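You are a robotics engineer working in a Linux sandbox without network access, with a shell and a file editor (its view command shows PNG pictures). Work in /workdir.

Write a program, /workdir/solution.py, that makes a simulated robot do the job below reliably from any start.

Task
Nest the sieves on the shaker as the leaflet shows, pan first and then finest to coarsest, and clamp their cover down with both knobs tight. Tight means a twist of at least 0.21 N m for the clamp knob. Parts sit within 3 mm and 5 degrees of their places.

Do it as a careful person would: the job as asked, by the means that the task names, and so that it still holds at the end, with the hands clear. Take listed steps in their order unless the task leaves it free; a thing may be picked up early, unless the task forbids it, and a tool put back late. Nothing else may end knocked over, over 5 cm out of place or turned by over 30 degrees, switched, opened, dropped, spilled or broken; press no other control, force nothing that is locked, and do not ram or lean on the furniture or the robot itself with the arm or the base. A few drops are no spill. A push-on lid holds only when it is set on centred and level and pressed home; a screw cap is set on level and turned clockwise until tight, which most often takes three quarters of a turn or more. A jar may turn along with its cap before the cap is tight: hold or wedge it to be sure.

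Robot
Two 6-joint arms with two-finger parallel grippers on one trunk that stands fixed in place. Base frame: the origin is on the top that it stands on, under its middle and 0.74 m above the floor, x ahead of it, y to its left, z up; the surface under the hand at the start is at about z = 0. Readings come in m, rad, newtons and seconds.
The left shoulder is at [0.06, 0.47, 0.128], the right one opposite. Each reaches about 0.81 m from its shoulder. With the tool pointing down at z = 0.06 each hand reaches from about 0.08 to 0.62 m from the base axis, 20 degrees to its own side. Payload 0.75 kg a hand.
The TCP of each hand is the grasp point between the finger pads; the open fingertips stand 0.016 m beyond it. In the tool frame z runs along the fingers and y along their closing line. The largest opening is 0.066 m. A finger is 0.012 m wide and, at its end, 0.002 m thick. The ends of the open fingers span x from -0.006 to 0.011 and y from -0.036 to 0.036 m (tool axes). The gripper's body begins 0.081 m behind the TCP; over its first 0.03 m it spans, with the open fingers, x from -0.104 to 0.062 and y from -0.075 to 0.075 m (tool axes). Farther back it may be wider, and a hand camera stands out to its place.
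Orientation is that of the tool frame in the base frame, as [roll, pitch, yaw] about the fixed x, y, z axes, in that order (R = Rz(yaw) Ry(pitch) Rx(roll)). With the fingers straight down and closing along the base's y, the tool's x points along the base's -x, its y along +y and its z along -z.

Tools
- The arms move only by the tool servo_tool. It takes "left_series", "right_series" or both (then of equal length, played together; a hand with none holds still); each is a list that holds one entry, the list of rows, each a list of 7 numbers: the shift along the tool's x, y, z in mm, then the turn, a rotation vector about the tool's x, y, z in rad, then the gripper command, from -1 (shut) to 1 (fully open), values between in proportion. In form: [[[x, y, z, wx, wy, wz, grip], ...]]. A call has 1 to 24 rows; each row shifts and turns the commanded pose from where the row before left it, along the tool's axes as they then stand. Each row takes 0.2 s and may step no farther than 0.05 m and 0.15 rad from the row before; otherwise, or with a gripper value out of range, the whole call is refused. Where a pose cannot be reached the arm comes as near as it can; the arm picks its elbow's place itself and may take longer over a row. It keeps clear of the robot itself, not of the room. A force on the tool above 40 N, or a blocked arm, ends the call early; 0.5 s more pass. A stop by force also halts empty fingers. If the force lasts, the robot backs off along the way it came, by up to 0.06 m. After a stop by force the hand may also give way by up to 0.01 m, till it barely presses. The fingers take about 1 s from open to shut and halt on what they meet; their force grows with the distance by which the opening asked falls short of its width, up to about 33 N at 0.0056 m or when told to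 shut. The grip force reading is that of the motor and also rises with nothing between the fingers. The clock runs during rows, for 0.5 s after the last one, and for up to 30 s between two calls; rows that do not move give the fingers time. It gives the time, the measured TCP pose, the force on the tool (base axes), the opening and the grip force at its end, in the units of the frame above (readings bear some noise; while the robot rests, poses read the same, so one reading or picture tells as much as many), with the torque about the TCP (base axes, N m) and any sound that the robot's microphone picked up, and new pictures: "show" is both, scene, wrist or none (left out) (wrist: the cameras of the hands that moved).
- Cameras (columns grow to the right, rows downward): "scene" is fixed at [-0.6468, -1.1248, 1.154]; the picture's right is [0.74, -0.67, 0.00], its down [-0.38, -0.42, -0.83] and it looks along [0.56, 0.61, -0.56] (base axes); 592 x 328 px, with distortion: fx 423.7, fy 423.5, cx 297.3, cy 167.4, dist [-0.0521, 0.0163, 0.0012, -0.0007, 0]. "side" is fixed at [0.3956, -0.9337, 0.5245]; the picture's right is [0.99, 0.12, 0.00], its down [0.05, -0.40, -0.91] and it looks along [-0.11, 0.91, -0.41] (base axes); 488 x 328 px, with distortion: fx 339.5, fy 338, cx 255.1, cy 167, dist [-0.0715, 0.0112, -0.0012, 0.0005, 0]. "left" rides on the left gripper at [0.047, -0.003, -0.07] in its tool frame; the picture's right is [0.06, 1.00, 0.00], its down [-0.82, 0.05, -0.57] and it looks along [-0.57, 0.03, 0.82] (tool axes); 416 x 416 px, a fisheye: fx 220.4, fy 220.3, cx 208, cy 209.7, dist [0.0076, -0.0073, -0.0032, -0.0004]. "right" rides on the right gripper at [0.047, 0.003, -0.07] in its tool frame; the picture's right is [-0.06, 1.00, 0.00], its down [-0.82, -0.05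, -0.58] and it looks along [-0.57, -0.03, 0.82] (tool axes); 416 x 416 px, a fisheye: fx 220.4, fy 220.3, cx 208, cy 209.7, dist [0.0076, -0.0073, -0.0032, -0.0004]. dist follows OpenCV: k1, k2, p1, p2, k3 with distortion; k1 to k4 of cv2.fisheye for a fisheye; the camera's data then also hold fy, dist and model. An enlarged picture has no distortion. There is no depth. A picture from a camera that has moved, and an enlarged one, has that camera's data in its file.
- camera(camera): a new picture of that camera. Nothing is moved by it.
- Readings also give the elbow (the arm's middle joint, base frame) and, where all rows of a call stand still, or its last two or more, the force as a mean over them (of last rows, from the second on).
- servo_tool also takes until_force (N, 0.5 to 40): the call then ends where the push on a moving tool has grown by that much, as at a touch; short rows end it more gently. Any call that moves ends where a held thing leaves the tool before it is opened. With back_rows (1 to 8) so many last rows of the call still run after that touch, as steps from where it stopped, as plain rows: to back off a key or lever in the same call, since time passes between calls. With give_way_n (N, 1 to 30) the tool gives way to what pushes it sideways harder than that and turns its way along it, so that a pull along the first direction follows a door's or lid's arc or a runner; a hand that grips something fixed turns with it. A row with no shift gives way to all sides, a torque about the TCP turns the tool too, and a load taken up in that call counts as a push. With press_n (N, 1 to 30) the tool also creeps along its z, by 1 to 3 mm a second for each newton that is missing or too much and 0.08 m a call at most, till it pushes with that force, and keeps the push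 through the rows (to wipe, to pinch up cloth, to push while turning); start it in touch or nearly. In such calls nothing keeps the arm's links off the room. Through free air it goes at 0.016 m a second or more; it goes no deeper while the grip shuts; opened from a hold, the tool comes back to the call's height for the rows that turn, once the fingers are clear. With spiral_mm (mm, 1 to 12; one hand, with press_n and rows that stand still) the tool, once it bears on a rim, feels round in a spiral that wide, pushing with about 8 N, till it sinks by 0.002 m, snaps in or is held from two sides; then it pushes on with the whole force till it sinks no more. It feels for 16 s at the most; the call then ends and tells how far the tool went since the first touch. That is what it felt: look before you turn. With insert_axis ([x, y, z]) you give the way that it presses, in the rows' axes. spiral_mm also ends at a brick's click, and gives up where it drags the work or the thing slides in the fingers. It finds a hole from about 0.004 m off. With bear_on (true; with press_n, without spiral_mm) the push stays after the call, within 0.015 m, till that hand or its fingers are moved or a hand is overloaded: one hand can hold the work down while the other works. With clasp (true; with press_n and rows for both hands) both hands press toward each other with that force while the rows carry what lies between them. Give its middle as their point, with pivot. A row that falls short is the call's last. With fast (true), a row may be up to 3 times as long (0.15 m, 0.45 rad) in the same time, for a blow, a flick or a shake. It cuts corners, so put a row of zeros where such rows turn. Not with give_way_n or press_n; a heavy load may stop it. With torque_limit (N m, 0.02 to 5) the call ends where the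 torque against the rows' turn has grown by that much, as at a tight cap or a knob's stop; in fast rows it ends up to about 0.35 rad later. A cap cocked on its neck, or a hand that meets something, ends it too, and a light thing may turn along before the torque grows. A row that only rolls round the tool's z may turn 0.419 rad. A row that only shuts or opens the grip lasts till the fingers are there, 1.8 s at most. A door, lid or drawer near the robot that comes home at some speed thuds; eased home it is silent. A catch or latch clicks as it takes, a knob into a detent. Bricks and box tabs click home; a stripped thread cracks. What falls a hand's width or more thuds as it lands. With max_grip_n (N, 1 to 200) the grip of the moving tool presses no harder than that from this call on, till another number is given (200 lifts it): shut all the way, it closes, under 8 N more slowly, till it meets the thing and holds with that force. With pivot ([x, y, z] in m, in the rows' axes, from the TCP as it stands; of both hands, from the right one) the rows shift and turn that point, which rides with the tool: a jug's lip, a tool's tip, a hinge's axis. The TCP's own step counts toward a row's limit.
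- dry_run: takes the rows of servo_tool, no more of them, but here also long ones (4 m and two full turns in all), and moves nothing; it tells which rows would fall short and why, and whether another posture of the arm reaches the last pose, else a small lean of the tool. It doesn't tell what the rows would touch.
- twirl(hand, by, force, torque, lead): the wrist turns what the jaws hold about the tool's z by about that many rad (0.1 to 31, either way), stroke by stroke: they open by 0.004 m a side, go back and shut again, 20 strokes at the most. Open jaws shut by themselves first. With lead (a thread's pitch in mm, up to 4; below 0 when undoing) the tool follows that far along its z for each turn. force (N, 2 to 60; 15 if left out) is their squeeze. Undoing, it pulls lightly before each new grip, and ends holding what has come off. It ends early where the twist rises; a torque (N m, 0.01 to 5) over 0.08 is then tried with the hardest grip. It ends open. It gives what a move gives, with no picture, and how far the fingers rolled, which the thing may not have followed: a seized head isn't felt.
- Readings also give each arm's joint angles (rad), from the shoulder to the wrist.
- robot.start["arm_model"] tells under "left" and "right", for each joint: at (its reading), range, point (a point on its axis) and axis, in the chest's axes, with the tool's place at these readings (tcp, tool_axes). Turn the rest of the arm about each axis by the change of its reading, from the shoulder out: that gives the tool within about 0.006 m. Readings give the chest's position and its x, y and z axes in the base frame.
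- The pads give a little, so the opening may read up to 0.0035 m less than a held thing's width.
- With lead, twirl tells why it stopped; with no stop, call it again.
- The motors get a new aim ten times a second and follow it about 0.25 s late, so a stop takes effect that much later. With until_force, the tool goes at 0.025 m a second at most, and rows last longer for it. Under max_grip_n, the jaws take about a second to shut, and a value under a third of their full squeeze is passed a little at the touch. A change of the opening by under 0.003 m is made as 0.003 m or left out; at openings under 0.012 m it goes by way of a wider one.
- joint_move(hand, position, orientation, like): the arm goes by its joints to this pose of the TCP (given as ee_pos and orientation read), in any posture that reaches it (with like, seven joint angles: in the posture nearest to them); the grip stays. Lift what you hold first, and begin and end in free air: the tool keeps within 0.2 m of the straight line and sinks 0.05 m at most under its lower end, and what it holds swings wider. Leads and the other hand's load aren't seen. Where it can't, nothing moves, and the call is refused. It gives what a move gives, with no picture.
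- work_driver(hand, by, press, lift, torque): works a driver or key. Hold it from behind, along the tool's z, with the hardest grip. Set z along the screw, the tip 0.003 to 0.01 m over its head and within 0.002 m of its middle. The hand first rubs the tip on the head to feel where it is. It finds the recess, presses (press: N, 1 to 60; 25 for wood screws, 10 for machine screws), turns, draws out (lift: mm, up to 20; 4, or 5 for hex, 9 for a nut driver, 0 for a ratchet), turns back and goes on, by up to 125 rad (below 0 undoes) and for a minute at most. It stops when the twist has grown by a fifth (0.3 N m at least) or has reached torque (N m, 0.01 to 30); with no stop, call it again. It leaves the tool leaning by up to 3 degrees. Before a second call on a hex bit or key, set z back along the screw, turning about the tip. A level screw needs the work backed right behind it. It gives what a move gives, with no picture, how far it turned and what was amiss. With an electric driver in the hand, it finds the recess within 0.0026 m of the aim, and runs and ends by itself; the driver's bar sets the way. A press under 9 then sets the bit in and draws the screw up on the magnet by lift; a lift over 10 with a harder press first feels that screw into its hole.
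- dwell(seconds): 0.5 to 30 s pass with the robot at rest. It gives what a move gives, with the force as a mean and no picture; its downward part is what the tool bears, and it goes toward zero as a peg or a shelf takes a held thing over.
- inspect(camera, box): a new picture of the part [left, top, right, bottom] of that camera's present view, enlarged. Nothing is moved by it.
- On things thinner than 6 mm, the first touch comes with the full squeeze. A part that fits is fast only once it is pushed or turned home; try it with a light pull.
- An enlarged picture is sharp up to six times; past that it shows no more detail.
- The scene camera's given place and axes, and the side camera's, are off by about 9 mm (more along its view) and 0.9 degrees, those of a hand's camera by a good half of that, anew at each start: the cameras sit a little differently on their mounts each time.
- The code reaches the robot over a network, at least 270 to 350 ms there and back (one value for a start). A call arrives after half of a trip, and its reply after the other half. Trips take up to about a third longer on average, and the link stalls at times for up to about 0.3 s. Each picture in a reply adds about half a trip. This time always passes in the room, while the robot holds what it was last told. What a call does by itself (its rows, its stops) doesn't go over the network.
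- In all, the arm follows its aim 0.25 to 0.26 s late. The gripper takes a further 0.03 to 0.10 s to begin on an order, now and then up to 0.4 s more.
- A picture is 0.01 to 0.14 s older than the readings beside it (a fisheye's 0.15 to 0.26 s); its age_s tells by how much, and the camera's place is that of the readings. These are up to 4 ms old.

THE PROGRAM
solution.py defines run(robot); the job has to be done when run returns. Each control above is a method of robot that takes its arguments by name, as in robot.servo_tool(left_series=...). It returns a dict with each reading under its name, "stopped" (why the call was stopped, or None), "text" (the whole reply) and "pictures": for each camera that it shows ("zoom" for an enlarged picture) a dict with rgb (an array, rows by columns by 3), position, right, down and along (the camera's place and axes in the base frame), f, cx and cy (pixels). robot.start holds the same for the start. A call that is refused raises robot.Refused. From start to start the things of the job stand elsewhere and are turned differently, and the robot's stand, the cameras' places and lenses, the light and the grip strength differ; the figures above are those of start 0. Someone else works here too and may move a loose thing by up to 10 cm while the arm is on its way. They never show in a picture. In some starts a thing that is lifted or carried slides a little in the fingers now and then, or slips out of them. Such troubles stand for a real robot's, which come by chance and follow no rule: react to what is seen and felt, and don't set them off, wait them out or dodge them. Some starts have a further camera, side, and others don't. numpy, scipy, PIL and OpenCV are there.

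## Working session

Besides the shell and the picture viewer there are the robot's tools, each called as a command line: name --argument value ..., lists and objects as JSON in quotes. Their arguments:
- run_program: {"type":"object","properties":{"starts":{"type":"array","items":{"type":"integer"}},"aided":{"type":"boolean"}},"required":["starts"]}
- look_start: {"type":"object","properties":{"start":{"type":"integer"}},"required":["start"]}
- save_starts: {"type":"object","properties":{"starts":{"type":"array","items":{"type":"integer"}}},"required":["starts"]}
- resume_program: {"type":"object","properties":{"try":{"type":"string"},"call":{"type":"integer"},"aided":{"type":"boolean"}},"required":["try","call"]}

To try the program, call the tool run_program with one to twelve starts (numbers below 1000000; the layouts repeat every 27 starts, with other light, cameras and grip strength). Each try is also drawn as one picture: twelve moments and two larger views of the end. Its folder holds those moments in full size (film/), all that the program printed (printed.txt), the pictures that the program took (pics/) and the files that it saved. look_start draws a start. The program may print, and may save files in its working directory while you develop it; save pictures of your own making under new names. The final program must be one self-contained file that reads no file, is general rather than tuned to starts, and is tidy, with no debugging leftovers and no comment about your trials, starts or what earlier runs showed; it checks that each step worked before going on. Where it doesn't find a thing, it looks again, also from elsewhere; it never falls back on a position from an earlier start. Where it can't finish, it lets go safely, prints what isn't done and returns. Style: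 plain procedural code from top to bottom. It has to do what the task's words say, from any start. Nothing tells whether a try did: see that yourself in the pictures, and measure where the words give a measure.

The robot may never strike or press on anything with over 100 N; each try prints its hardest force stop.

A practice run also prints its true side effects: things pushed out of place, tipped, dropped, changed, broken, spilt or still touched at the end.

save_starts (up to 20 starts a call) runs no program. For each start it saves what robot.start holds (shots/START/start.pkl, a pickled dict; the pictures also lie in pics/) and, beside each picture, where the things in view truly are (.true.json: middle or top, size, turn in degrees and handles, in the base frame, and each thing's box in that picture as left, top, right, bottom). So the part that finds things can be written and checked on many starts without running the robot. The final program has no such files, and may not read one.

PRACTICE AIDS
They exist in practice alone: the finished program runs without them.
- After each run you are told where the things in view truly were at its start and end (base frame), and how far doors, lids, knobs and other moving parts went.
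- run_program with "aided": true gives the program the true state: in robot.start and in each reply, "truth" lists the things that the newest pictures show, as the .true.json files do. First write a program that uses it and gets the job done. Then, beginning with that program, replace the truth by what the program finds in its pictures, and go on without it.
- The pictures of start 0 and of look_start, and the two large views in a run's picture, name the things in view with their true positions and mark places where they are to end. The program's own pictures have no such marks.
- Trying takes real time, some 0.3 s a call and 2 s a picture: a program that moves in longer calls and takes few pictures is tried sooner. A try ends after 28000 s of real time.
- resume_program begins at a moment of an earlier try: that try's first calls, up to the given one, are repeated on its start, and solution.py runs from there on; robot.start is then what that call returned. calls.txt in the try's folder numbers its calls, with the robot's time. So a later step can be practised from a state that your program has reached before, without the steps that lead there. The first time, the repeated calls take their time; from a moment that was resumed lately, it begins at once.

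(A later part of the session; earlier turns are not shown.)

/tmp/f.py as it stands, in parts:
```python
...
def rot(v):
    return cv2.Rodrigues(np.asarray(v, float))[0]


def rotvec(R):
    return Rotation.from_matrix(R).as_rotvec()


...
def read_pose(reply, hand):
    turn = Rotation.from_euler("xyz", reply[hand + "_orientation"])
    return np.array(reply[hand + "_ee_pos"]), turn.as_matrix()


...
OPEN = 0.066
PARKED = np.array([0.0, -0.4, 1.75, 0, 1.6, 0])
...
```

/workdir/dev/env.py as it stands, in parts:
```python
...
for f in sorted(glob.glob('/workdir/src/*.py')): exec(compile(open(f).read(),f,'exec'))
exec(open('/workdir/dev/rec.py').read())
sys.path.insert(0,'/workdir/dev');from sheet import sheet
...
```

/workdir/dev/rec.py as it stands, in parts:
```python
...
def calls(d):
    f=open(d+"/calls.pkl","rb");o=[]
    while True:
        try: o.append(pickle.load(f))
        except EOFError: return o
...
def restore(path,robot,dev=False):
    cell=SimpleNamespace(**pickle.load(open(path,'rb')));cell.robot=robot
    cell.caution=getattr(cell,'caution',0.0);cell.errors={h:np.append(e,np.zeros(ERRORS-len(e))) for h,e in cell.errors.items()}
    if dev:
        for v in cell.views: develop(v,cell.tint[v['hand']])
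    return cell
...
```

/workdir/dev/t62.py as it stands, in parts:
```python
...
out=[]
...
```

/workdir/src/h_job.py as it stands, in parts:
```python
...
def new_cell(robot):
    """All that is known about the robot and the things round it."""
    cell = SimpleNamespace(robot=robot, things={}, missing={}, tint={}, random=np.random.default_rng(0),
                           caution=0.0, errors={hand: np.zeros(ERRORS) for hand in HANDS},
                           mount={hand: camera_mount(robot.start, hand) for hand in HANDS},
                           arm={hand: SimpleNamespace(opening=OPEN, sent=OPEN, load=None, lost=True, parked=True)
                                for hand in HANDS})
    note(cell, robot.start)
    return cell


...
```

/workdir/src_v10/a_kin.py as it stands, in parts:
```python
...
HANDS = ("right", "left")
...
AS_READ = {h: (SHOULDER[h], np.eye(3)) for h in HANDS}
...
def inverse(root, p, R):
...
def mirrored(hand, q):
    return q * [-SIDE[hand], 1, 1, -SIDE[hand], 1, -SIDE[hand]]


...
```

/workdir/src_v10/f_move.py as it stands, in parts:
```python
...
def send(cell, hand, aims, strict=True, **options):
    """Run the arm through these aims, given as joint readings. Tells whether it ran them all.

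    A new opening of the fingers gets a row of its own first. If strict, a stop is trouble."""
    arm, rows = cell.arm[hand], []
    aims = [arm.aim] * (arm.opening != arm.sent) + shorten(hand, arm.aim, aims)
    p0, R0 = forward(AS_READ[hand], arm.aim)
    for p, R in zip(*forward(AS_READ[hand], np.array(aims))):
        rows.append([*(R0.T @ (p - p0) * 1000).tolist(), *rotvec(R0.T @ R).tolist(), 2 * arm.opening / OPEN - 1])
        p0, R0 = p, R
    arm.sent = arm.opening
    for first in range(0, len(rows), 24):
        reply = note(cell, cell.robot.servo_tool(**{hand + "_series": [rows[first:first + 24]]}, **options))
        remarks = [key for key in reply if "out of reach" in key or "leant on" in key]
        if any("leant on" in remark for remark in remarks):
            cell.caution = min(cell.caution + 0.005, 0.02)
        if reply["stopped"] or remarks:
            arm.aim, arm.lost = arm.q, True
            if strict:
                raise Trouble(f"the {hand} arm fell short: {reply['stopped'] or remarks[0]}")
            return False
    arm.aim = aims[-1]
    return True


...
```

```bash
cd /workdir && cat src/a_kin.py | sed -n 1,97p; cat > dev/t90.py <<'E'
exec(open('/workdir/dev/env.py').read())
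# commanded pose (composed from the rows) against the reading, whenever the hand is parked
for d in sys.argv[1:]:
    C=calls(d);cmd={}
    print(d)
    for i,(n,k,r) in enumerate(C):
        if isinstance(r,str): continue
        if n=='joint_move':
            cmd[k['hand']]=(np.array(k['position']),Rotation.from_euler('xyz',k['orientation']).as_matrix());print('  jump',i,k['hand']) if i>60 else 0
        if n=='servo_tool':
            h=next(h for h in HANDS if h+'_series' in k)
            p,R=cmd[h]
            for row in k[h+'_series'][0]:
                p=p+R@np.array(row[:3])/1000;R=R@Rotation.from_rotvec(row[3:6]).as_matrix()
            cmd[h]=p,R
            q=inverse(AS_READ[h],p,R)
            if np.abs(q-mirrored(h,PARKED)).max()<0.12:
                qr=inverse(AS_READ[h],*read_pose(r,h))
                print(i,h,((qr-mirrored(h,PARKED))*1e3).round(0),((q-mirrored(h,PARKED))*1e3).round(0),((qr-q)*1e3).round(0))
E
python dev/t90.py runs/054_start76 runs/054_start84
```

```text
"""Nest the sieves on the shaker, put on cover and clamp bar, and tighten both knobs."""
from types import SimpleNamespace

import cv2
import numpy as np
from scipy.optimize import least_squares
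from scipy.sparse.csgraph import dijkstra
from scipy.spatial.transform import Rotation

# ---------------------------------------------------------------- geometry

UP = np.array([0.0, 0.0, 1.0])
HANDS = ("right", "left")
SIDE = {"right": -1, "left": 1}
SHOULDER = {h: np.array([0.06, 0.47 * SIDE[h], 0.128]) for h in HANDS}
# The pose of each arm's root as the readings have it.
AS_READ = {h: (SHOULDER[h], np.eye(3)) for h in HANDS}
UPPER_ARM, FOREARM, HAND, BEND = 0.30585, 0.3, 0.1997, 0.19596
# The useful range of the right arm's joints; the left arm's is its mirror image.
Q_MIN = np.array([-1.3, -0.85, 0.48, -2.92, 0.28, -2.92])
Q_MAX = np.array([1.338, 1.205, 2.9, 2.92, 2.17, 2.92])


class Trouble(Exception):
    """A step that could not be done."""


def rot(v):
    return cv2.Rodrigues(np.asarray(v, float))[0]


def rotvec(R):
    return Rotation.from_matrix(R).as_rotvec()


def rz(a):
    R = np.zeros(np.shape(a) + (3, 3))
    R[..., 0, 0] = R[..., 1, 1] = np.cos(a)
    R[..., 1, 0], R[..., 0, 1], R[..., 2, 2] = np.sin(a), -np.sin(a), 1
    return R


def ry(a):
    return rz(a)[..., [1, 2, 0], :][..., [1, 2, 0]]


def unit(v):
    return v / (np.linalg.norm(v, axis=-1, keepdims=True) + 1e-12)


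def wrap(a):
    return (a + np.pi) % (2 * np.pi) - np.pi


def heading(v):
    return np.arctan2(v[..., 1], v[..., 0])


def leaning(yaw, tilt):
    """Tool axes with the fingers down, swung forward by tilt along yaw; they close level."""
    return rz(yaw) @ ry(np.pi - tilt)


def chain(root, q):
    """Elbow, wrist and tool axes of the arm with this root at these joint angles (one set or many)."""
    q = np.moveaxis(q, -1, 0)
    waist = root[1] @ rz(q[0])
    elbow, fore = root[0] + (waist @ ry(q[1] + BEND))[..., 2] * UPPER_ARM, waist @ ry(q[1] + q[2])
    return elbow, elbow + fore[..., 2] * FOREARM, fore @ rz(q[3]) @ ry(q[4]) @ rz(q[5])


def forward(root, q):
    _, wrist, R = chain(root, q)
    return wrist + R[..., 2] * HAND, R


def inverse(root, p, R):
    w = (p - R[..., 2] * HAND - root[0]) @ root[1]
    c = np.clip(((w * w).sum(-1) - UPPER_ARM ** 2 - FOREARM ** 2) / (2 * UPPER_ARM * FOREARM), -1, 1)
    bend, waist = np.arccos(c), heading(w)
    lift = (np.arctan2(np.hypot(w[..., 0], w[..., 1]), w[..., 2])
            - np.arctan2(FOREARM * np.sin(bend), UPPER_ARM + FOREARM * c))
    M = np.swapaxes(root[1] @ rz(waist) @ ry(lift + bend), -1, -2) @ R
    return np.stack([waist, lift - BEND, bend + BEND, heading(M[..., 2]), np.arccos(np.clip(M[..., 2, 2], -1, 1)),
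                     np.arctan2(M[..., 2, 1], -M[..., 2, 0])], -1)


def mirrored(hand, q):
    return q * [-SIDE[hand], 1, 1, -SIDE[hand], 1, -SIDE[hand]]


def slack(hand, q):
    """How far the nearest joint is from the end of its useful range."""
    q = mirrored(hand, q)
    return np.minimum(q - Q_MIN, Q_MAX - q).min(-1)


runs/054_start76
67 right [ 11.  -2.  -3. -17.   7.  53.] [  5. -14. -22.  -9.   9.  50.] [ 6. 12. 19. -8. -2.  2.]
84 left [-22.   0.  13.  67.  11. -23.] [-12. -14.   9.  67.  17.  -8.] [-10.  14.   4.   0.  -6. -15.]
109 right [ 12.  -4.   0. -13.   8.  52.] [  6. -15.  -2.  -9.   8.  51.] [ 7. 11.  2. -5. -1.  1.]
140 left [-19.  -5.  22.  71.   8. -15.] [-12. -14.   9.  67.  17.  -8.] [-6.  9. 14.  4. -9. -7.]
168 right [120.  96. -90. -29. -85.  37.] [115.  85. -96. -27. -82.  43.] [ 5. 11.  6. -2. -2. -6.]
169 right [  9.  -5.   2. -10.   2.  53.] [  6. -15.  -2.  -9.   8.  61.] [ 3. 10.  4. -1. -6. -8.]
195 left [-15.  -4.  23.  70.   7. -12.] [-12. -14.   9.  75.  17.  -8.] [-3. 10. 15. -5. -9. -4.]
226 right [ 11.  -5.   9. -14.  -2.  56.] [  6. -15.  -2.  -9.   8.  61.] [  6.  10.  11.  -6. -11.  -5.]
303 left [-16.   2.   7.  72.  17. -11.] [-12. -14.   9.  75.  17. -18.] [-4. 16. -1. -3.  1.  7.]
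350 right [ 12.  -5.  10. -16.   7.  54.] [  6. -15.  -2. -17.   8.  61.] [ 6. 10. 12.  0. -2. -7.]
385 left [-12.  -7.  23.  69.   1.  -8.] [-12. -14.   9.  75.   9. -18.] [ 0.  7. 14. -5. -7. 10.]
450 right [ 35.   5. -10. -16.   5.  81.] [  6. -15.  -2. -17.   8.  61.] [29. 20. -8.  0. -4. 20.]
577 left [ -5. -24.  33.  65.   7. -10.] [-12. -14.   9.  67.   9.  -8.] [  8. -10.  24.  -2.  -1.  -1.]
1143 right [ 50.  -6.  11. -19.  -3. 101.] [  6. -15.  -2. -17.   8.  61.] [ 45.  10.  13.  -2. -11.  40.]
runs/054_start84
68 right [  8.  -1.  -9.  34. -14. -11.] [ -5. -17. -25.  40.  -7. -23.] [14. 17. 16. -6. -6. 12.]
84 left [ -5.  -2.  -7.  39.  40. 107.] [  4. -12. -23.  30.  42. 117.] [ -9.  10.  16.   9.  -1. -10.]
  jump 97 right
137 right [  2.   0.  -6.  32. -13. -13.] [ -4. -17.  -5.  32.  -9. -23.] [ 6. 17. -1.  0. -4. 10.]
225 left [-15.   5. -10.  41.  49. 101.] [  4. -12.  -4.  38.  42. 117.] [-19.  18.  -7.   3.   7. -16.]
264 right [ -8.   4. -14.  37.  -5. -27.] [ -4. -17.  -5.  40.  -9. -13.] [ -4.  21.  -9.  -3.   4. -14.]
415 left [-14.   4.  -2.  39.  45.  95.] [  4. -12.  -4.  38.  42. 117.] [-18.  17.   1.   1.   3. -23.]
467 right [  1.  -2. -18.  32.   3. -22.] [ -4. -17. -24.  32.  -9. -13.] [  5.  15.   6.  -1.  12. -10.]
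763 left [-12. -16.  39.  34.  22. 103.] [  4. -12.  -4.  30.  42. 117.] [-15.  -4.  43.   3. -20. -14.]
```

```bash
cd /workdir && cat > dev/t91.py <<'E'
exec(open('/workdir/dev/env.py').read())
import glob
def sim(C,H):
    cmd={};last={};out=[]
    for i,(n,k,r) in enumerate(C):
        if isinstance(r,str): continue
        if n=='joint_move':
            cmd[k['hand']]=(np.array(k['position']),Rotation.from_euler('xyz',k['orientation']).as_matrix())
        if n=='servo_tool':
            h=next(h for h in HANDS if h+'_series' in k)
            p,R=cmd[h];M=last[h][1]
            for row in k[h+'_series'][0]:
                row=np.array(row);s=row[:3]/1000;T=rot(row[3:6])
                if H=='plain': p=p+R@s;R=R@T
                if H=='meas shift': p=p+M@s;R=R@T;M=M@T
                if H=='meas both': p=p+M@s;R=M@T@M.T@R;M=M@T
                if H=='after': R=R@T;p=p+R@s
                if H=='half': p=p+R@rot(row[3:6]/2)@s;R=R@T
                if H=='round': p=p+R@(row[:3].round(1)/1000);R=R@rot(row[3:6].round(3))
            cmd[h]=p,R
            if r['stopped']: cmd[h]=read_pose(r,h)
            q=inverse(AS_READ[h],*read_pose(r,h))
            if np.abs(q-mirrored(h,PARKED)).max()<0.14 and len(k[h+'_series'][0])<24:
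                pr,Rr=read_pose(r,h)
                out.append((i,h,np.r_[(pr-p)*1e3,rotvec(Rr@R.T)*1e3]))
        for h in HANDS:
            if h+'_joint angles' in r: last[h]=read_pose(r,h)
    return out
for d in sys.argv[1:]:
    C=calls(d)
    for H in ('plain','meas shift','meas both','after','half','round'):
        o=sim(C,H);print(d,H,[np.std([x[2] for x in o if x[1]==h],0).round(1) for h in HANDS])
    for x in sim(C,'plain'): print(x[0],x[1],x[2].round(1))
E
python dev/t91.py runs/054_start76 runs/054_start84 runs/054_start72
```

```text
runs/054_start76 plain [array([1.6, 4.4, 2.2, 4.9, 7.7, 3.8]), array([2.8, 1.5, 1.2, 1.3, 1.4, 8.1])]
runs/054_start76 meas shift [array([ 4.5, 10.7, 23.1,  4.9,  7.7,  3.8]), array([ 7.2, 11.9, 16.2,  1.3,  1.4,  8.1])]
runs/054_start76 meas both [array([  4.5,  10.7,  23.1, 188.2, 117.3, 106. ]), array([  7.2,  11.9,  16.2, 104.4,  66.2,  58.7])]
runs/054_start76 after [array([104.9,  48.9,  28.4,   4.9,   7.7,   3.8]), array([78.8, 15.2, 20.3,  1.3,  1.4,  8.1])]
runs/054_start76 half [array([52.8, 22.6, 13.5,  4.9,  7.7,  3.8]), array([39. ,  7.3, 10.1,  1.3,  1.4,  8.1])]
runs/054_start76 round [array([ 27.2,   2.8,  47.8, 106.2,  17.2,  64.2]), array([ 0.4,  0.7,  2.4,  5.4, 11.1,  6.2])]
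67 right [ 0.2 -0.1 -9.7 -7.8 29.4  1.5]
84 left [ 3.  -2.7 -5.  -2.1 11.9  4. ]
169 right [ 2.4  0.7 -4.  -2.7  8.8 10.7]
195 left [ 1.6 -1.8 -7.2 -5.  15.  -0.9]
226 right [ 2.4  0.5 -6.1 -6.7 11.   9.8]
303 left [  2.7  -1.6  -3.8  -1.3  15.7 -11.5]
350 right [ 0.5  1.7 -6.8 -1.4 21.2 13.1]
385 left [  0.7  -1.   -6.4  -3.2  14.7 -11.3]
450 right [ 5.1  8.  -2.8  3.9  9.   9.3]
577 left [-4.6  1.6 -5.4 -2.2 12.9  8.5]
1143 right [ 2.  11.6 -6.5  5.2 10.9  5.5]
runs/054_start84 plain [array([1.8, 1.5, 2.5, 2.9, 8.2, 7.2]), array([2.2, 0.5, 4. , 1.6, 1. , 2.9])]
runs/054_start84 meas shift [array([4. , 8.8, 9.5, 2.9, 8.2, 7.2]), array([ 5.9,  7. , 14.7,  1.6,  1. ,  2.9])]
runs/054_start84 meas both [array([ 4. ,  8.8,  9.5, 15.9, 19. , 15.8]), array([  5.9,   7. ,  14.7, 187.4,  67. , 122.8])]
runs/054_start84 after [array([32.1, 15. , 13.4,  2.9,  8.2,  7.2]), array([27.7, 46. , 21.7,  1.6,  1. ,  2.9])]
runs/054_start84 half [array([15.4,  7.8,  7.2,  2.9,  8.2,  7.2]), array([12.6, 22.7, 12.6,  1.6,  1. ,  2.9])]
runs/054_start84 round [array([ 2.4,  1.8,  1.5,  6.5,  7.5, 10.4]), array([ 8.3,  0.3,  6.7,  0.8, 33.6, 18.3])]
68 right [ 2.2  2.5 -9.6 -3.3 26.4  0.5]
137 right [ 4.   1.8 -4.2  2.4 12.3 -3.4]
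225 left [ 2.6 -4.3 -2.7  0.4 17.6 -1.8]
264 right [ 4.1 -1.5 -3.  -5.7 16.  10. ]
415 left [ 2.2 -4.5 -4.8 -2.4 20.   4.7]
467 right [-0.3  1.3 -6.8 -2.8 32.9 14.7]
763 left [ -2.3  -3.3 -12.2   1.3  18.4  -1.1]
runs/054_start72 plain [array([3.2, 3.4, 2.4, 4.3, 8.8, 4.8]), array([1.1, 1.2, 2.6, 2.5, 5.1, 7.6])]
runs/054_start72 meas shift [array([ 4.5,  9.8, 36.9,  4.3,  8.8,  4.8]), array([ 6.1,  7.3, 10.1,  2.5,  5.1,  7.6])]
runs/054_start72 meas both [array([  4.5,   9.8,  36.9, 156.7,  48.2,  69.8]), array([  6.1,   7.3,  10.1,  54.4, 110. ,  18.5])]
runs/054_start72 after [array([107.7,  34.2,  39.2,   4.3,   8.8,   4.8]), array([34.3, 11.2, 13.2,  2.5,  5.1,  7.6])]
runs/054_start72 half [array([54.8, 17.4, 20.2,  4.3,  8.8,  4.8]), array([17.6,  6.1,  7.4,  2.5,  5.1,  7.6])]
runs/054_start72 round [array([ 4.3,  2.5,  5.8,  7.9, 24.5,  4.8]), array([ 3.6,  1.3,  4.5,  4.2, 12. ,  9.3])]
67 right [  1.1  -0.5 -10.1  -3.   26.7  -1. ]
84 left [ 1.1 -0.8 -9.4  2.  27.   3.2]
116 right [ 3.9  1.1 -5.7  2.1 15.4 -2.6]
157 left [ 3.2  0.8 -4.8 -1.5 10.3 -0.5]
214 left [ 2.5  0.7 -6.6 -2.5 12.7 -8.3]
367 left [  1.   -0.2  -2.7  -3.5  12.7 -11.4]
420 right [ -1.7   5.  -11.5   4.2  31.3   8.4]
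453 left [  3.3  -2.1  -1.9  -0.8  15.5 -11. ]
514 right [ 4.9  7.3 -9.5  8.9 10.1  9.2]
623 left [ 3.9  1.8 -8.   4.1 15.8  7.4]
864 right [  7.5   7.9 -12.7   7.9  10.1   5.1]
898 left [ 3.6  0.9 -7.3  0.7 13.1  6.8]
```

```bash
cd /workdir && ls runs/054_start76 | grep -v "^k" | head -30; sed -n 628,634p runs/054_start76/calls.txt | cut -c1-600; python - <<'E'
import sys
sys.argv=['x']
exec(open('/workdir/dev/env.py').read())
C=calls('runs/054_start76')
print(C[629][1]);print(C[629][2].keys())
for i in range(600,1143):
    n,k,r=C[i]
    if n=='servo_tool' and 'right_series' in k:
        rows=np.array(k['right_series'][0])
        if rows[:,5].sum()<-0.05 and rows[-1,6]>0: print(i,len(rows),r['right_ee_pos'],r['right_orientation'],r['right_force'])
E
```

```text
calls.pkl
calls.txt
cell_0.pkl
cell_1.pkl
cell_10.pkl
cell_11.pkl
cell_12.pkl
cell_13.pkl
cell_2.pkl
cell_3.pkl
cell_4.pkl
cell_5.pkl
cell_6.pkl
cell_7.pkl
cell_8.pkl
cell_9.pkl
film
film.png
log.txt
pics
printed.txt
solution.py
628 1311.6 s servo_tool
629 1313.2 s servo_tool
630 1314.5 s servo_tool
631 1315.7 s servo_tool
632 1317.0 s servo_tool
633 1319.2 s servo_tool
634 1321.0 s servo_tool
{'right_series': [[[0.0, 0.0, 0.0, 0.0, 0.0, 0.0, -1.0], [-1.8283431314966274, 2.5990349191475857, -7.48398267298176, 0.05652824149300338, -0.004645738851498699, 0.05455604803796143, -1.0], [-2.100305303574473, 3.6238755268284524, 2.048465181911265, 0.03613492223444402, -0.0025811194920537374, 0.04423354202059454, -1.0]]]}
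dict_keys(['stopped', 'clock', 'left_ee_pos', 'left_orientation', 'left_force', 'left_wrist_torque', 'left_gripper_width', 'left_grasp_force', 'left_joint angles', 'left_elbow', 'right_ee_pos', 'right_orientation', 'right_force', 'right_wrist_torque', 'right_gripper_width', 'right_grasp_force', 'right_joint angles', 'right_elbow', "right joints allow a turn about the tool's z of", 'chest position', 'chest axes', 'pictures'])
602 13 [0.4373, -0.0376, 0.2484] [3.116, 0.684, -1.536] [-13.3, -9.8, -6.0]
615 14 [0.4363, -0.037, 0.2474] [3.107, 0.682, -1.543] [-13.6, -9.6, -5.4]
628 14 [0.4358, -0.0377, 0.2484] [3.114, 0.686, -1.538] [-13.1, -9.5, -6.2]
633 6 [0.4363, -0.037, 0.2478] [3.107, 0.682, -1.545] [-14.1, -10.2, -5.6]
637 5 [0.4361, -0.0372, 0.2475] [3.109, 0.687, -1.537] [-12.7, -10.3, -6.0]
641 5 [0.4356, -0.0378, 0.2475] [3.11, 0.688, -1.538] [-13.1, -10.4, -6.7]
646 6 [0.4359, -0.0373, 0.2475] [3.104, 0.686, -1.541] [-13.5, -9.0, -5.2]
651 6 [0.4358, -0.0365, 0.2489] [3.11, 0.688, -1.539] [-13.4, -9.9, -5.9]
655 5 [0.4354, -0.036, 0.2475] [3.111, 0.686, -1.538] [-12.4, -9.7, -6.9]
659 5 [0.4348, -0.0369, 0.2484] [3.11, 0.686, -1.543] [-12.8, -10.3, -4.5]
663 5 [0.4349, -0.0366, 0.2486] [3.11, 0.686, -1.539] [-12.1, -9.3, -5.9]
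667 5 [0.4349, -0.0364, 0.2483] [3.11, 0.69, -1.536] [-13.2, -10.5, -5.7]
671 5 [0.4348, -0.0374, 0.2473] [3.107, 0.689, -1.54] [-12.8, -10.5, -6.2]
676 6 [0.4348, -0.0366, 0.248] [3.11, 0.691, -1.536] [-13.4, -8.8, -6.4]
680 5 [0.4342, -0.0368, 0.2475] [3.11, 0.691, -1.534] [-13.3, -9.9, -6.1]
687 5 [0.4346, -0.0365, 0.2712] [3.109, 0.688, -1.536] [-4.9, -3.3, -1.3]
705 13 [0.4329, -0.0357, 0.2474] [3.112, 0.688, -1.534] [-13.3, -9.5, -6.4]
709 5 [0.4337, -0.0363, 0.2475] [3.112, 0.686, -1.539] [-13.7, -9.0, -6.2]
713 5 [0.4343, -0.0367, 0.2474] [3.113, 0.688, -1.534] [-12.5, -8.9, -5.5]
717 5 [0.434, -0.036, 0.2477] [3.108, 0.69, -1.534] [-13.0, -9.7, -6.2]
721 5 [0.4338, -0.0368, 0.2467] [3.112, 0.691, -1.534] [-13.4, -8.6, -5.6]
725 5 [0.4344, -0.0361, 0.2483] [3.11, 0.689, -1.536] [-12.6, -11.1, -5.7]
729 5 [0.4329, -0.036, 0.2473] [3.115, 0.686, -1.537] [-12.4, -9.1, -6.0]
733 5 [0.4336, -0.0363, 0.2474] [3.11, 0.689, -1.539] [-12.4, -9.9, -6.4]
737 5 [0.4335, -0.0363, 0.2475] [3.114, 0.688, -1.536] [-12.3, -9.7, -5.3]
741 5 [0.4343, -0.0366, 0.2475] [3.11, 0.688, -1.536] [-12.9, -9.7, -5.7]
745 5 [0.434, -0.0361, 0.2477] [3.112, 0.69, -1.539] [-14.3, -9.7, -5.6]
749 5 [0.4335, -0.0359, 0.2481] [3.112, 0.689, -1.537] [-12.0, -9.1, -6.1]
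753 5 [0.4333, -0.0352, 0.2484] [3.114, 0.686, -1.536] [-13.5, -9.3, -7.0]
757 5 [0.4325, -0.0349, 0.2473] [3.114, 0.684, -1.539] [-12.2, -9.3, -5.3]
761 5 [0.4334, -0.0351, 0.2479] [3.11, 0.689, -1.536] [-13.8, -9.2, -5.9]
768 5 [0.4357, -0.0366, 0.2704] [3.109, 0.681, -1.545] [-13.9, -9.7, -8.0]
786 13 [0.4329, -0.0344, 0.2483] [3.112, 0.686, -1.538] [-9.0, -6.8, -3.0]
790 5 [0.4339, -0.0353, 0.2478] [3.11, 0.69, -1.541] [-13.8, -8.7, -5.3]
794 5 [0.4336, -0.0352, 0.2478] [3.115, 0.684, -1.536] [-12.6, -9.8, -6.1]
798 5 [0.4328, -0.0348, 0.2482] [3.114, 0.684, -1.54] [-12.8, -9.3, -6.2]
802 5 [0.4326, -0.0346, 0.2477] [3.112, 0.687, -1.538] [-13.4, -10.6, -6.0]
806 5 [0.4324, -0.0341, 0.2479] [3.112, 0.686, -1.538] [-14.1, -10.0, -5.7]
810 5 [0.4322, -0.034, 0.2481] [3.109, 0.688, -1.536] [-13.7, -9.3, -5.4]
814 5 [0.4328, -0.0336, 0.247] [3.108, 0.688, -1.536] [-13.0, -9.7, -5.6]
818 5 [0.4339, -0.0332, 0.2476] [3.112, 0.684, -1.537] [-12.0, -9.0, -5.8]
820 3 [0.4329, -0.0345, 0.2466] [3.11, 0.686, -1.538] [-13.2, -9.3, -5.7]
824 5 [0.4334, -0.0335, 0.2475] [3.108, 0.688, -1.541] [-13.6, -9.5, -5.8]
826 3 [0.4333, -0.034, 0.2477] [3.112, 0.684, -1.541] [-12.6, -10.1, -5.1]
829 4 [0.434, -0.0334, 0.2477] [3.11, 0.688, -1.541] [-13.3, -10.0, -5.3]
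831 3 [0.4326, -0.0342, 0.2478] [3.108, 0.682, -1.543] [-12.3, -9.3, -4.9]
834 4 [0.4336, -0.0343, 0.2466] [3.11, 0.682, -1.54] [-13.4, -9.6, -5.8]
840 4 [0.4349, -0.0347, 0.2697] [3.117, 0.682, -1.539] [-12.3, -9.6, -6.5]
858 13 [0.4347, -0.0348, 0.2472] [3.11, 0.681, -1.541] [-13.2, -9.3, -5.4]
860 3 [0.435, -0.034, 0.2471] [3.109, 0.682, -1.543] [-13.0, -10.3, -5.4]
863 4 [0.4345, -0.0335, 0.248] [3.108, 0.686, -1.541] [-13.4, -10.6, -6.6]
865 3 [0.4334, -0.033, 0.2465] [3.108, 0.684, -1.539] [-13.4, -10.4, -5.7]
867 3 [0.4347, -0.0341, 0.2469] [3.108, 0.682, -1.546] [-13.2, -9.5, -6.5]
870 4 [0.4338, -0.035, 0.2481] [3.108, 0.681, -1.544] [-12.8, -9.3, -5.0]
873 4 [0.4343, -0.0341, 0.2471] [3.105, 0.684, -1.543] [-13.3, -9.3, -6.1]
876 4 [0.4345, -0.0339, 0.2474] [3.11, 0.682, -1.541] [-13.2, -9.3, -5.7]
879 4 [0.4344, -0.0341, 0.2474] [3.112, 0.69, -1.538] [-12.9, -9.3, -6.0]
881 3 [0.4345, -0.0345, 0.2475] [3.11, 0.686, -1.541] [-12.8, -9.9, -5.2]
884 4 [0.4341, -0.0338, 0.2469] [3.114, 0.684, -1.541] [-13.5, -9.2, -6.3]
887 4 [0.4349, -0.0337, 0.2478] [3.11, 0.681, -1.538] [-13.8, -9.5, -5.4]
889 3 [0.4348, -0.034, 0.248] [3.11, 0.683, -1.539] [-13.4, -9.2, -6.0]
892 4 [0.4349, -0.034, 0.2468] [3.115, 0.684, -1.534] [-13.8, -9.2, -5.7]
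895 4 [0.4338, -0.0341, 0.2475] [3.112, 0.681, -1.538] [-11.8, -9.4, -5.7]
901 4 [0.4355, -0.0351, 0.2699] [3.114, 0.681, -1.539] [-14.3, -10.2, -8.1]
919 13 [0.4347, -0.0348, 0.2475] [3.108, 0.682, -1.543] [-12.9, -9.7, -7.0]
922 4 [0.4341, -0.0337, 0.2473] [3.114, 0.684, -1.54] [-13.9, -10.1, -5.6]
925 4 [0.4349, -0.0336, 0.2474] [3.112, 0.688, -1.537] [-12.9, -9.4, -6.4]
927 3 [0.4354, -0.0356, 0.2483] [3.108, 0.683, -1.541] [-13.2, -9.4, -6.3]
931 5 [0.4347, -0.034, 0.2481] [3.112, 0.688, -1.541] [-13.3, -9.2, -5.6]
934 4 [0.4353, -0.0349, 0.248] [3.108, 0.684, -1.545] [-13.1, -9.8, -6.2]
937 4 [0.4348, -0.0337, 0.2474] [3.11, 0.684, -1.537] [-13.7, -9.4, -5.8]
940 4 [0.4353, -0.0347, 0.2473] [3.109, 0.686, -1.539] [-13.0, -8.9, -6.5]
943 4 [0.4352, -0.0342, 0.2473] [3.106, 0.686, -1.541] [-12.5, -9.3, -6.2]
946 4 [0.4355, -0.0346, 0.2475] [3.107, 0.681, -1.545] [-12.9, -9.2, -5.2]
948 3 [0.4353, -0.0343, 0.2472] [3.108, 0.684, -1.541] [-14.3, -9.7, -6.6]
952 5 [0.4346, -0.0339, 0.2469] [3.108, 0.687, -1.54] [-13.1, -9.7, -5.5]
955 4 [0.4348, -0.0351, 0.2477] [3.108, 0.685, -1.543] [-13.4, -9.8, -6.1]
959 5 [0.4344, -0.0338, 0.2478] [3.108, 0.687, -1.541] [-13.4, -9.5, -6.9]
962 4 [0.4351, -0.0337, 0.248] [3.108, 0.688, -1.541] [-12.5, -9.4, -5.5]
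967 3 [0.434, -0.0362, 0.2796] [3.129, 0.695, -1.53] [6.0, 4.0, 5.0]
985 13 [0.4348, -0.0344, 0.2483] [3.105, 0.686, -1.545] [-13.9, -9.7, -6.1]
987 3 [0.434, -0.0338, 0.2491] [3.108, 0.681, -1.547] [-12.9, -10.1, -6.6]
989 3 [0.4353, -0.0347, 0.2481] [3.105, 0.686, -1.545] [-12.9, -9.5, -5.6]
992 4 [0.4355, -0.0341, 0.2477] [3.11, 0.684, -1.541] [-13.5, -9.3, -5.7]
994 3 [0.4356, -0.0346, 0.2476] [3.11, 0.682, -1.543] [-13.4, -10.1, -5.9]
997 4 [0.4352, -0.034, 0.2487] [3.11, 0.689, -1.545] [-13.2, -9.8, -6.4]
1000 4 [0.4349, -0.0349, 0.2475] [3.108, 0.69, -1.544] [-12.8, -9.3, -5.5]
1004 5 [0.4354, -0.0348, 0.2484] [3.11, 0.685, -1.541] [-13.5, -9.8, -5.7]
1007 4 [0.435, -0.0337, 0.2481] [3.105, 0.688, -1.541] [-13.6, -9.4, -6.8]
1009 3 [0.4344, -0.0329, 0.2485] [3.11, 0.684, -1.543] [-12.5, -8.5, -5.7]
1011 3 [0.4343, -0.0346, 0.2476] [3.106, 0.688, -1.543] [-12.7, -9.9, -5.6]
1015 5 [0.4355, -0.0346, 0.247] [3.108, 0.688, -1.543] [-13.5, -9.9, -5.8]
1019 5 [0.4354, -0.0354, 0.2474] [3.108, 0.689, -1.544] [-12.8, -8.5, -5.4]
1023 5 [0.4354, -0.0345, 0.248] [3.105, 0.688, -1.543] [-13.4, -10.5, -5.7]
1025 3 [0.436, -0.0345, 0.2485] [3.107, 0.688, -1.541] [-13.6, -9.3, -6.0]
1031 4 [0.4358, -0.0353, 0.2701] [3.115, 0.689, -1.536] [-12.6, -9.0, -6.8]
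1049 13 [0.4359, -0.0344, 0.2472] [3.107, 0.682, -1.543] [-13.7, -9.0, -5.4]
1051 3 [0.4342, -0.0336, 0.2471] [3.107, 0.687, -1.541] [-13.6, -9.6, -5.4]
1053 3 [0.4358, -0.0344, 0.2478] [3.103, 0.688, -1.548] [-13.0, -9.8, -5.7]
1056 4 [0.4346, -0.0344, 0.2479] [3.114, 0.688, -1.538] [-13.7, -9.6, -6.0]
1060 5 [0.4347, -0.0338, 0.2469] [3.109, 0.689, -1.539] [-13.5, -9.3, -6.1]
1062 3 [0.435, -0.034, 0.2474] [3.11, 0.688, -1.541] [-12.5, -9.0, -5.3]
1065 4 [0.4347, -0.0336, 0.2472] [3.114, 0.688, -1.536] [-12.8, -9.1, -5.8]
1067 3 [0.4358, -0.0335, 0.2457] [3.106, 0.689, -1.541] [-13.0, -9.4, -5.6]
1069 3 [0.4341, -0.0343, 0.2471] [3.11, 0.689, -1.543] [-13.5, -9.2, -6.1]
1071 3 [0.4347, -0.0337, 0.2474] [3.105, 0.686, -1.543] [-14.0, -10.5, -5.7]
1073 3 [0.4347, -0.0342, 0.2465] [3.105, 0.689, -1.545] [-14.1, -9.5, -6.0]
1075 3 [0.4351, -0.0328, 0.2472] [3.11, 0.687, -1.54] [-13.7, -9.6, -5.5]
1077 3 [0.4356, -0.034, 0.2468] [3.112, 0.688, -1.538] [-13.3, -10.2, -5.5]
1080 4 [0.4347, -0.0335, 0.246] [3.107, 0.69, -1.543] [-13.0, -9.9, -6.5]
1082 3 [0.4348, -0.0331, 0.246] [3.105, 0.686, -1.545] [-14.3, -9.9, -5.9]
1087 3 [0.4357, -0.0347, 0.2662] [3.105, 0.689, -1.545] [-0.8, 1.0, 2.2]
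1105 13 [0.4354, -0.0332, 0.2459] [3.11, 0.691, -1.54] [-12.7, -9.0, -6.5]
1107 3 [0.435, -0.0337, 0.2469] [3.108, 0.688, -1.539] [-13.1, -9.7, -6.5]
1109 3 [0.4346, -0.0334, 0.2455] [3.11, 0.688, -1.543] [-13.5, -9.2, -5.1]
1111 3 [0.436, -0.0338, 0.2462] [3.107, 0.688, -1.544] [-13.6, -10.0, -6.7]
1113 3 [0.4351, -0.0338, 0.2461] [3.107, 0.688, -1.546] [-13.1, -9.6, -5.3]
1115 3 [0.4354, -0.0332, 0.2469] [3.109, 0.686, -1.545] [-13.7, -9.9, -5.5]
1117 3 [0.4358, -0.0339, 0.2469] [3.11, 0.686, -1.54] [-13.8, -9.8, -5.4]
1119 3 [0.4359, -0.0347, 0.247] [3.107, 0.69, -1.543] [-13.1, -10.2, -6.8]
1122 4 [0.4346, -0.0338, 0.2471] [3.108, 0.686, -1.544] [-12.3, -9.7, -6.0]
1124 3 [0.435, -0.0345, 0.2467] [3.108, 0.684, -1.545] [-12.9, -9.4, -6.4]
1126 3 [0.4347, -0.0339, 0.2458] [3.112, 0.691, -1.536] [-13.4, -10.0, -6.0]
1130 5 [0.4352, -0.035, 0.2466] [3.109, 0.691, -1.545] [-13.7, -9.6, -6.2]
1134 5 [0.4352, -0.0339, 0.2459] [3.109, 0.691, -1.541] [-12.2, -9.5, -6.4]
1136 3 [0.4348, -0.0335, 0.2468] [3.11, 0.69, -1.541] [-13.5, -9.7, -4.9]
1138 3 [0.4341, -0.0333, 0.2458] [3.112, 0.689, -1.539] [-13.6, -10.2, -5.9]
```

```bash
cd /workdir && cat > dev/t92.py <<'E'
exec(open('/workdir/dev/env.py').read())
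def sim(C,f,hand,sel):
    out=[]
    for i,(n,k,r) in enumerate(C):
        if isinstance(r,str): continue
        if n=='joint_move' and k['hand']==hand:
            p,R=np.array(k['position']),Rotation.from_euler('xyz',k['orientation']).as_matrix()
        if n=='servo_tool' and hand+'_series' in k:
            for row in k[hand+'_series'][0]: p,R=f(p,R,np.array(row))
            if sel(i,np.array(k[hand+'_series'][0])):
                pr,Rr=read_pose(r,hand);out.append(np.r_[i,(pr-p)*1e3,rotvec(Rr@R.T)*1e3])
    return np.array(out)
C=calls('runs/054_start76')
sel=lambda i,rows:i>390 and rows[:,5].sum()<-0.05 and rows[-1,6]>0 and rows[-1,6]<0.5
def rounding(a,b): return lambda p,R,row:(p+R@row[:3].round(a)/1000,R@rot(row[3:6].round(b)))
def frac(t): return lambda p,R,row:(p+R@rot(t*row[3:6])@row[:3]/1000,R@rot(row[3:6]))
def dead(t): return lambda p,R,row:(p+R@row[:3]/1000*(np.linalg.norm(row[:3])>t),R@rot(row[3:6]))
H={f'round{a},{b}':rounding(a,b) for a in (1,2,9) for b in (4,5,9)}
H.update({f'frac{t}':frac(t) for t in (-0.03,-0.01,0.01,0.03)});H.update({f'dead{t}':dead(t) for t in (.2,.5)})
for name,f in H.items():
    o=sim(C,f,'right',sel);print(name,o[:,1:].std(0).round(2))
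o=sim(C,H['round9,9'],'right',sel)
for x in o[:60]: print(x.round(1))
E
python dev/t92.py
```

```text
round1,4 [0.51 0.47 0.48 4.18 2.72 4.47]
round1,5 [0.51 0.47 0.48 3.03 2.18 2.86]
round1,9 [0.51 0.47 0.48 2.98 2.14 2.79]
round2,4 [0.98 2.71 1.11 4.18 2.72 4.47]
round2,5 [0.98 2.69 1.1  3.03 2.18 2.86]
round2,9 [0.98 2.69 1.1  2.98 2.14 2.79]
round9,4 [1.   2.7  1.08 4.18 2.72 4.47]
round9,5 [1.   2.69 1.07 3.03 2.18 2.86]
round9,9 [1.   2.69 1.07 2.98 2.14 2.79]
frac-0.03 [1.23 3.69 1.23 2.98 2.14 2.79]
frac-0.01 [0.99 3.01 1.12 2.98 2.14 2.79]
frac0.01 [1.09 2.37 1.03 2.98 2.14 2.79]
frac0.03 [1.44 1.8  0.94 2.98 2.14 2.79]
dead0.2 [7.6  6.79 2.13 2.98 2.14 2.79]
dead0.5 [4.28 6.27 5.61 2.98 2.14 2.79]
[393.   -3.5  -1.4 -14.8 -19.5  18.7   1.2]
[395.   -3.3  -0.6 -14.6 -24.3  15.4  -1.5]
[397.   -3.9  -0.6 -14.4 -24.3  13.9  -2.7]
[399.   -3.7  -0.1 -14.3 -21.4  17.9  -4.5]
[401.   -3.9   1.  -13.4 -21.5  19.4   1.7]
[403.   -3.7   0.7 -14.  -22.3  15.5  -5.5]
[405.   -3.6   0.7 -13.3 -24.3  15.5  -6.5]
[407.   -3.1   1.6 -13.2 -26.4  16.9  -3.3]
[409.   -2.7   1.6 -12.7 -24.3  13.9  -7.8]
[415.   -3.1   2.1 -13.2 -19.4  17.1   0.8]
[417.   -2.8   1.9 -12.5 -24.2  12.3  -1.1]
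[419.   -3.2   3.3 -12.3 -21.4  17.1  -2.3]
[421.   -2.5   2.9 -12.5 -19.5  18.7  -1. ]
[423.   -2.5   3.1 -12.  -24.5  18.5  -3. ]
[425.   -1.5   3.3 -12.3 -22.3  14.   -5.9]
[427.   -2.4   3.8 -12.2 -23.2  11.6  -1.8]
[429.   -1.1   5.2 -11.2 -25.4  17.7  -4.7]
[431.   -0.2   4.4 -11.4 -21.3  14.   -2.9]
[437.   -0.8   4.4 -11.2 -23.5  18.5  -1.1]
[439.    0.1   5.1 -10.6 -23.5  18.6  -4.1]
[445.    0.    5.6 -10.4 -19.4  15.6  -5.6]
[585.    0.4   5.5 -10.1 -24.5  20.1  -6.8]
[602.    0.8   5.6 -10.1 -21.3  12.4  -6.2]
[615.   -0.2   6.2 -11.1 -23.5  19.4  -7.5]
[628.   -0.7   5.5 -10.1 -19.3  14.1  -6.9]
[633.   -0.2   6.2 -10.7 -23.5  19.4  -9.5]
[637.   -0.4   6.  -11.  -18.5  17.9  -2.7]
[641.   -0.9   5.4 -11.  -17.5  17.2  -4.4]
[646.   -0.6   5.9 -11.  -19.6  21.8  -3.5]
[651.   -0.7   6.7  -9.6 -17.5  17.2  -5.4]
[655.   -1.1   7.2 -11.  -19.4  16.4  -5. ]
[659.   -1.7   6.3 -10.1 -19.4  17.2  -9.4]
[663.   -1.6   6.6  -9.9 -19.5  17.1  -5.4]
[667.   -1.6   6.8 -10.2 -15.5  17.3  -2.3]
[671.   -1.7   5.8 -11.2 -16.5  19.6  -4.4]
[676.   -1.7   6.6 -10.5 -14.5  17.3  -2.3]
[680.   -2.3   6.4 -11.  -14.5  17.3  -0.3]
[705.   -3.4   7.7 -10.6 -17.4  15.6  -1.7]
[709.   -2.6   7.1 -10.5 -19.4  15.6  -6.7]
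[713.   -2.    6.7 -10.6 -17.4  14.9  -2.3]
[717.   -2.3   7.4 -10.3 -15.6  18.8   0.9]
[721.   -2.5   6.6 -11.3 -14.4  15.7  -1.7]
[725.   -1.9   7.3  -9.7 -16.5  17.2  -2.4]
[729.   -3.4   7.4 -10.7 -19.3  13.3  -6.6]
[733.   -2.7   7.1 -10.6 -16.5  17.2  -5.4]
[737.   -2.8   7.1 -10.5 -17.3  14.1  -5. ]
[741.   -2.    6.8 -10.5 -17.5  17.2  -2.4]
[745.   -2.3   7.3 -10.3 -15.4  15.7  -6.7]
[749.   -2.8   7.5  -9.9 -16.4  15.7  -4.7]
[753.   -3.    8.2  -9.6 -19.3  14.   -5. ]
[757.   -3.8   8.5 -10.7 -21.3  14.   -8. ]
[761.   -2.9   8.3 -10.1 -16.5  17.2  -2.4]
[786.   -3.6   9.1  -9.7 -19.4  15.6  -5.7]
[790.   -2.6   8.2 -10.2 -15.4  17.3  -7.4]
[794.   -2.9   8.3 -10.2 -21.3  13.2  -5.6]
[798.   -3.7   8.7  -9.8 -21.3  14.   -9. ]
[802.   -3.9   8.9 -10.3 -18.4  15.6  -5.7]
[806.   -4.1   9.4 -10.1 -19.4  15.6  -5.7]
[810.   -4.3   9.5  -9.9 -17.5  17.9  -1.8]
[814.   -3.7   9.9 -11.  -17.5  18.7  -1.1]
```

```bash
cd /workdir && python - <<'E'
import re
s=open('src/f_move.py').read()
a='''        rows.append([*(R0.T @ (p - p0) * 1000).tolist(), *rotvec(R0.T @ R).tolist(), 2 * arm.opening / OPEN - 1])
        p0, R0 = p, R
'''
b='''        # Shifts count in tenths of a millimetre; what is rounded off is owed to the next row that moves.
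        arm.owed = arm.owed + 1000 * (p - p0)
        shift = (R0.T @ arm.owed).round(1) * (np.linalg.norm(p - p0) > 1e-6)
        rows.append([*shift.tolist(), *rotvec(R0.T @ R).tolist(), 2 * arm.opening / OPEN - 1])
        arm.owed, p0, R0 = arm.owed - R0 @ shift, p, R
'''
assert a in s
s=s.replace(a,b)
open('src/f_move.py','w').write(s)
s=open('src/h_job.py').read()
a='''                           arm={hand: SimpleNamespace(opening=OPEN, sent=OPEN, load=None, lost=True, parked=True)
'''
b='''                           arm={hand: SimpleNamespace(opening=OPEN, sent=OPEN, owed=0, load=None, lost=True, parked=True)
'''
assert a in s
s=s.replace(a,b)
open('src/h_job.py','w').write(s)
s=open('dev/rec.py').read()
s=s.replace("    cell.caution=getattr","    for a in cell.arm.values(): a.owed=getattr(a,'owed',0)\n    cell.caution=getattr")
open('dev/rec.py','w').write(s)
E
for s in 79 84; do echo == $s; grep -n "below\|placed\|centred\|   down\|   above\|merit\| k [0-9]" runs/054_start$s/log.txt | awk '/yellow (left|right)/{f=1} f' | head -70 | cut -c1-200; done
```

```text
== 79
68:yellow left merit 0.0409 tilt 25.0 stop None call 183
70:      k 19 call 188  
72:      k 20 call 195  [0.2, 1.0, 0.7]
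74:      k 21 call 198  
75:   below [ 0.7 -0.7  0.3] 0.55 25 mouth [1.2 0.  0.3] inward [-0.9 -0.4 -0. ]
76:   above [-0.7 -0.6 11.9]
78:      k 22 call 206  [3.6, 1.1, 1.5, 1.3, 0.7]
79:   down [0.6 1.  1.2] lean 0.2 [ 3.3 -3.9  5. ]
80:   centred [-1.4 -0.1  2.6]
81:   placed yellow [-1.   0.2  1.9] lean 0.3 0.84 160
82:      k 23 call 217  [2.0, 1.6, 2.7, 1.8, 1.4, 0.9]
84:orange right merit 0.0235 tilt 40.0 stop None call 217
86:      k 24 call 221  
88:      k 25 call 227  [0.4, 0.3]
90:      k 26 call 231  
91:   below [-0.3  0.5  0.9] 0.76 77 mouth [-1.3  0.7  0.9] inward [ 1.1 -0.4 -0. ]
92:   above [ 0.2  0.7 13.9]
94:      k 27 call 238  [1.4, 1.7, 1.2, 0.9]
95:   down [ 1.3 -2.1  3.8] lean 0.3 [ 4.7 10.9  0.7]
96:   centred [1.2 0.1 0.4]
97:   placed orange [0.2 0.9 0.7] lean 0.2 0.77 168
98:      k 28 call 248  [1.6, 1.5, 1.5, 1.2, 0.9]
100:red left merit 0.0396 tilt 25.0 stop None call 248
102:      k 29 call 253  
104:      k 30 call 259  [0.4, 0.8]
106:      k 31 call 263  
107:   below [ 0.9 -0.6  1.9] 0.72 56 mouth [1.1 0.2 1.9] inward [-0.6 -0.5 -0. ]
108:   above [-0.8 -0.  12.1]
110:      k 32 call 271  [2.3, 1.7, 1.8, 1.8, 0.6]
111:   down [0.1 0.  2.9] lean 0.2 [ 9.5 -9.7  2.9]
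112:   centred [-0.5 -0.1  2.2]
113:   placed red [ 0.4 -0.1  1.4] lean 0.2 0.78 148
114:      k 33 call 279  [1.0, 1.0, 0.5]
116:cover left merit 0.0363 tilt 30.0 stop None call 279
118:      k 34 call 283  
120:      k 35 call 290  [0.9, 1.1, 0.6]
122:      k 36 call 294  
123:   below [-4.9  0.4 -1.8] 0.58 36 mouth [-4.5  0.3 -1.8] inward [ 1.5 -0.1  0. ]
124:   above [-0.6  1.2 10.8]
126:      k 37 call 304  [2.4, 1.3, 1.0, 1.8, 2.2, 1.0]
127:   down [ 3.5 -0.1  3. ] lean 0.5 [  9.1 -12.3   5.3]
128:   centred [ 1.9 -0.1  2.8]
129:   placed cover [-2.8  0.   0.9] lean 0.3 0.77 86
130:      k 38 call 316  [1.7, 1.8, 1.7, 1.0, 1.0, 1.0]
132:bar left merit 0.0283 tilt 25.0 stop [0.2062 0.0475 0.    ] call 316
134:      k 39 call 320  
136:      k 40 call 326  [0.4, 0.6]
138:      k 41 call 329  
139:bar left merit 0.0212 tilt 30.0 stop None call 333
141:      k 42 call 336  
143:      k 43 call 342  [0.8, 0.7]
145:      k 44 call 345  
146:   above [ 0.1 -0.1  3.5]
148:      k 45 call 350  [1.3, 0.3]
150:   down [ 0.2 -0.9  1.2]
151:   placed bar [-0.6 -1.6  0.2] lean 1.2 0.71 130
152:      k 46 call 356  
154:knob 1 right merit 0.0314 tilt 30.0 stop None call 356
156:      k 47 call 360  
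158:      k 49 call 370  [1.2, 1.0, 0.8, 1.4, 0.8]
160:      k 51 call 375  
162:      k 52 call 375  
163:   above [-0.4 -0.6  3.2]
165:      k 54 call 380  [0.8]
167:   down [0.2 0.3 0.7]
168:   placed knob 1 [ 1.1  1.6 -1.8] lean 4.4 0.67 30
169:      k 55 call 386  
171:knob 2 right merit 0.0136 tilt 15.0 stop [0.2646 0.0115 0.    ] call 386
173:      k 56 call 389  
175:      k 58 call 396  [0.7, 0.7]
== 84
68:yellow left merit 0.0408 tilt 25.0 stop None call 194
70:      k 19 call 197  
72:      k 20 call 203  [0.9, 0.5]
74:      k 21 call 206  
75:   below [ 0.1 -0.5  1.2] 0.75 46 mouth [-0.2 -1.1  1.2] inward [ 0.3  0.8 -0. ]
76:   above [ 1.1 -0.6 13.4]
78:      k 22 call 216  [1.7, 1.5, 1.7, 2.5, 1.9, 1.6]
79:   down [-1.3  0.9  0.6] lean 0.3 [ 3.6 -7.1  7.7]
80:   centred [0.9 1.1 2.7]
81:   placed yellow [ 0.6 -0.8  1.6] lean 0.2 0.82 150
82:      k 23 call 224  [2.5, 1.2, 0.9]
84:orange right merit 0.0125 tilt 45.0 stop None call 224
86:      k 24 call 228  
88:      k 25 call 236  [1.3, 0.3, 1.2, 0.4]
90:      k 26 call 240  
91:   below [-0.1  0.2  0.5] 0.77 77 mouth [ 0.6 -0.6  0.5] inward [-0.6  0.7 -0. ]
92:   above [-0.6 -0.6  9.3]
94:      k 27 call 250  [1.3, 1.2, 1.0, 1.6, 1.6, 1.4]
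95:   down [-0.2 -1.9  5.9] lean 0.5 [ 8.3 16.3  1.5]
96:   centred [0.8 0.4 0.6]
97:   placed orange [ 0.9 -0.4  0.4] lean 0.2 0.72 167
98:      k 28 call 262  [2.4, 1.6, 1.2, 1.9, 2.8, 2.9]
100:red left merit 0.0400 tilt 25.0 stop None call 262
102:      k 29 call 268  
104:      k 30 call 277  [0.5, 1.3, 1.7, 1.0, 0.9]
106:      k 31 call 280  
107:   below [ 0.7 -0.6  0.5] 0.67 43 mouth [ 1.5 -1.   0.5] inward [-1.2  0.7 -0. ]
108:   above [-0.7 -0.6 12.6]
110:      k 32 call 286  [2.4, 1.1, 1.0]
111:   down [-0.6  1.8  1.7] lean 0.0 [ 10.  -10.4   2.8]
112:   centred [-1.1  1.1  1.8]
113:   placed red [ 0.5 -0.4  1.8] lean 0.3 0.79 141
114:      k 33 call 293  [2.2, 0.5]
116:cover left merit 0.0433 tilt 25.0 stop None call 293
118:      k 34 call 297  
120:      k 35 call 306  [0.9, 1.7, 1.5, 1.4, 0.7]
123:      k 37 call 316  
124:cover left merit 0.0433 tilt 25.0 stop None call 316
126:      k 38 call 320  
128:      k 39 call 326  [0.6, 0.9]
130:      k 40 call 330  
131:   below [-4.1 -1.  -2. ] 0.36 5 mouth [-3.6 -1.4 -2. ] inward [1.3 0.8 0. ]
132:   above [ 0.9 -0.3 12.2]
134:      k 41 call 337  [3.2, 1.7, 1.8, 0.8]
135:   down [2.2 1.9 3.8] lean 0.4 [ 8.  -9.6  2.9]
136:   centred [0.5 1.4 2.7]
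137:   placed cover [-2.8 -0.5  1. ] lean 0.1 0.77 84
138:      k 42 call 349  [2.2, 1.6, 1.6, 1.2, 1.1, 1.1]
140:      k 44 call 356  
141:cover left merit 0.0430 tilt 25.0 stop None call 356
143:      k 45 call 359  
145:      k 46 call 366  [1.2, 0.8, 1.0]
147:      k 47 call 369  
148:   below [-3.9 -0.7 -1.7] 0.65 14 mouth [-3.4 -1.1 -1.7] inward [1.3 0.7 0. ]
149:   above [ 0.5 -0.2 12. ]
151:      k 48 call 376  [1.6, 1.3, 1.5, 0.4]
152:   down [ 2.2 -1.2  4. ] lean 0.7 [ 0.5 -1.7  4.8]
153:   centred [1.4 0.7 2.1]
154:   placed cover [-2.3 -0.6  0.8] lean 0.2 0.81 86
155:      k 49 call 384  [1.3, 1.3, 0.4]
157:bar left merit 0.0123 tilt -20.0 stop None call 384
159:      k 50 call 387  
161:      k 51 call 396  [1.0, 0.8, 1.5, 1.5, 0.7]
163:      k 52 call 400  
164:   above [-0.3  0.5  2.4]
166:      k 53 call 409  [2.0, 1.0, 1.2, 1.1, 1.5, 0.7]
168:   placed bar [-1.2  0.3 -0.3] lean 3.5 0.85 158
169:      k 54 call 414  
171:knob 1 right merit 0.0223 tilt 40.0 stop None call 414
173:      k 55 call 418  
```

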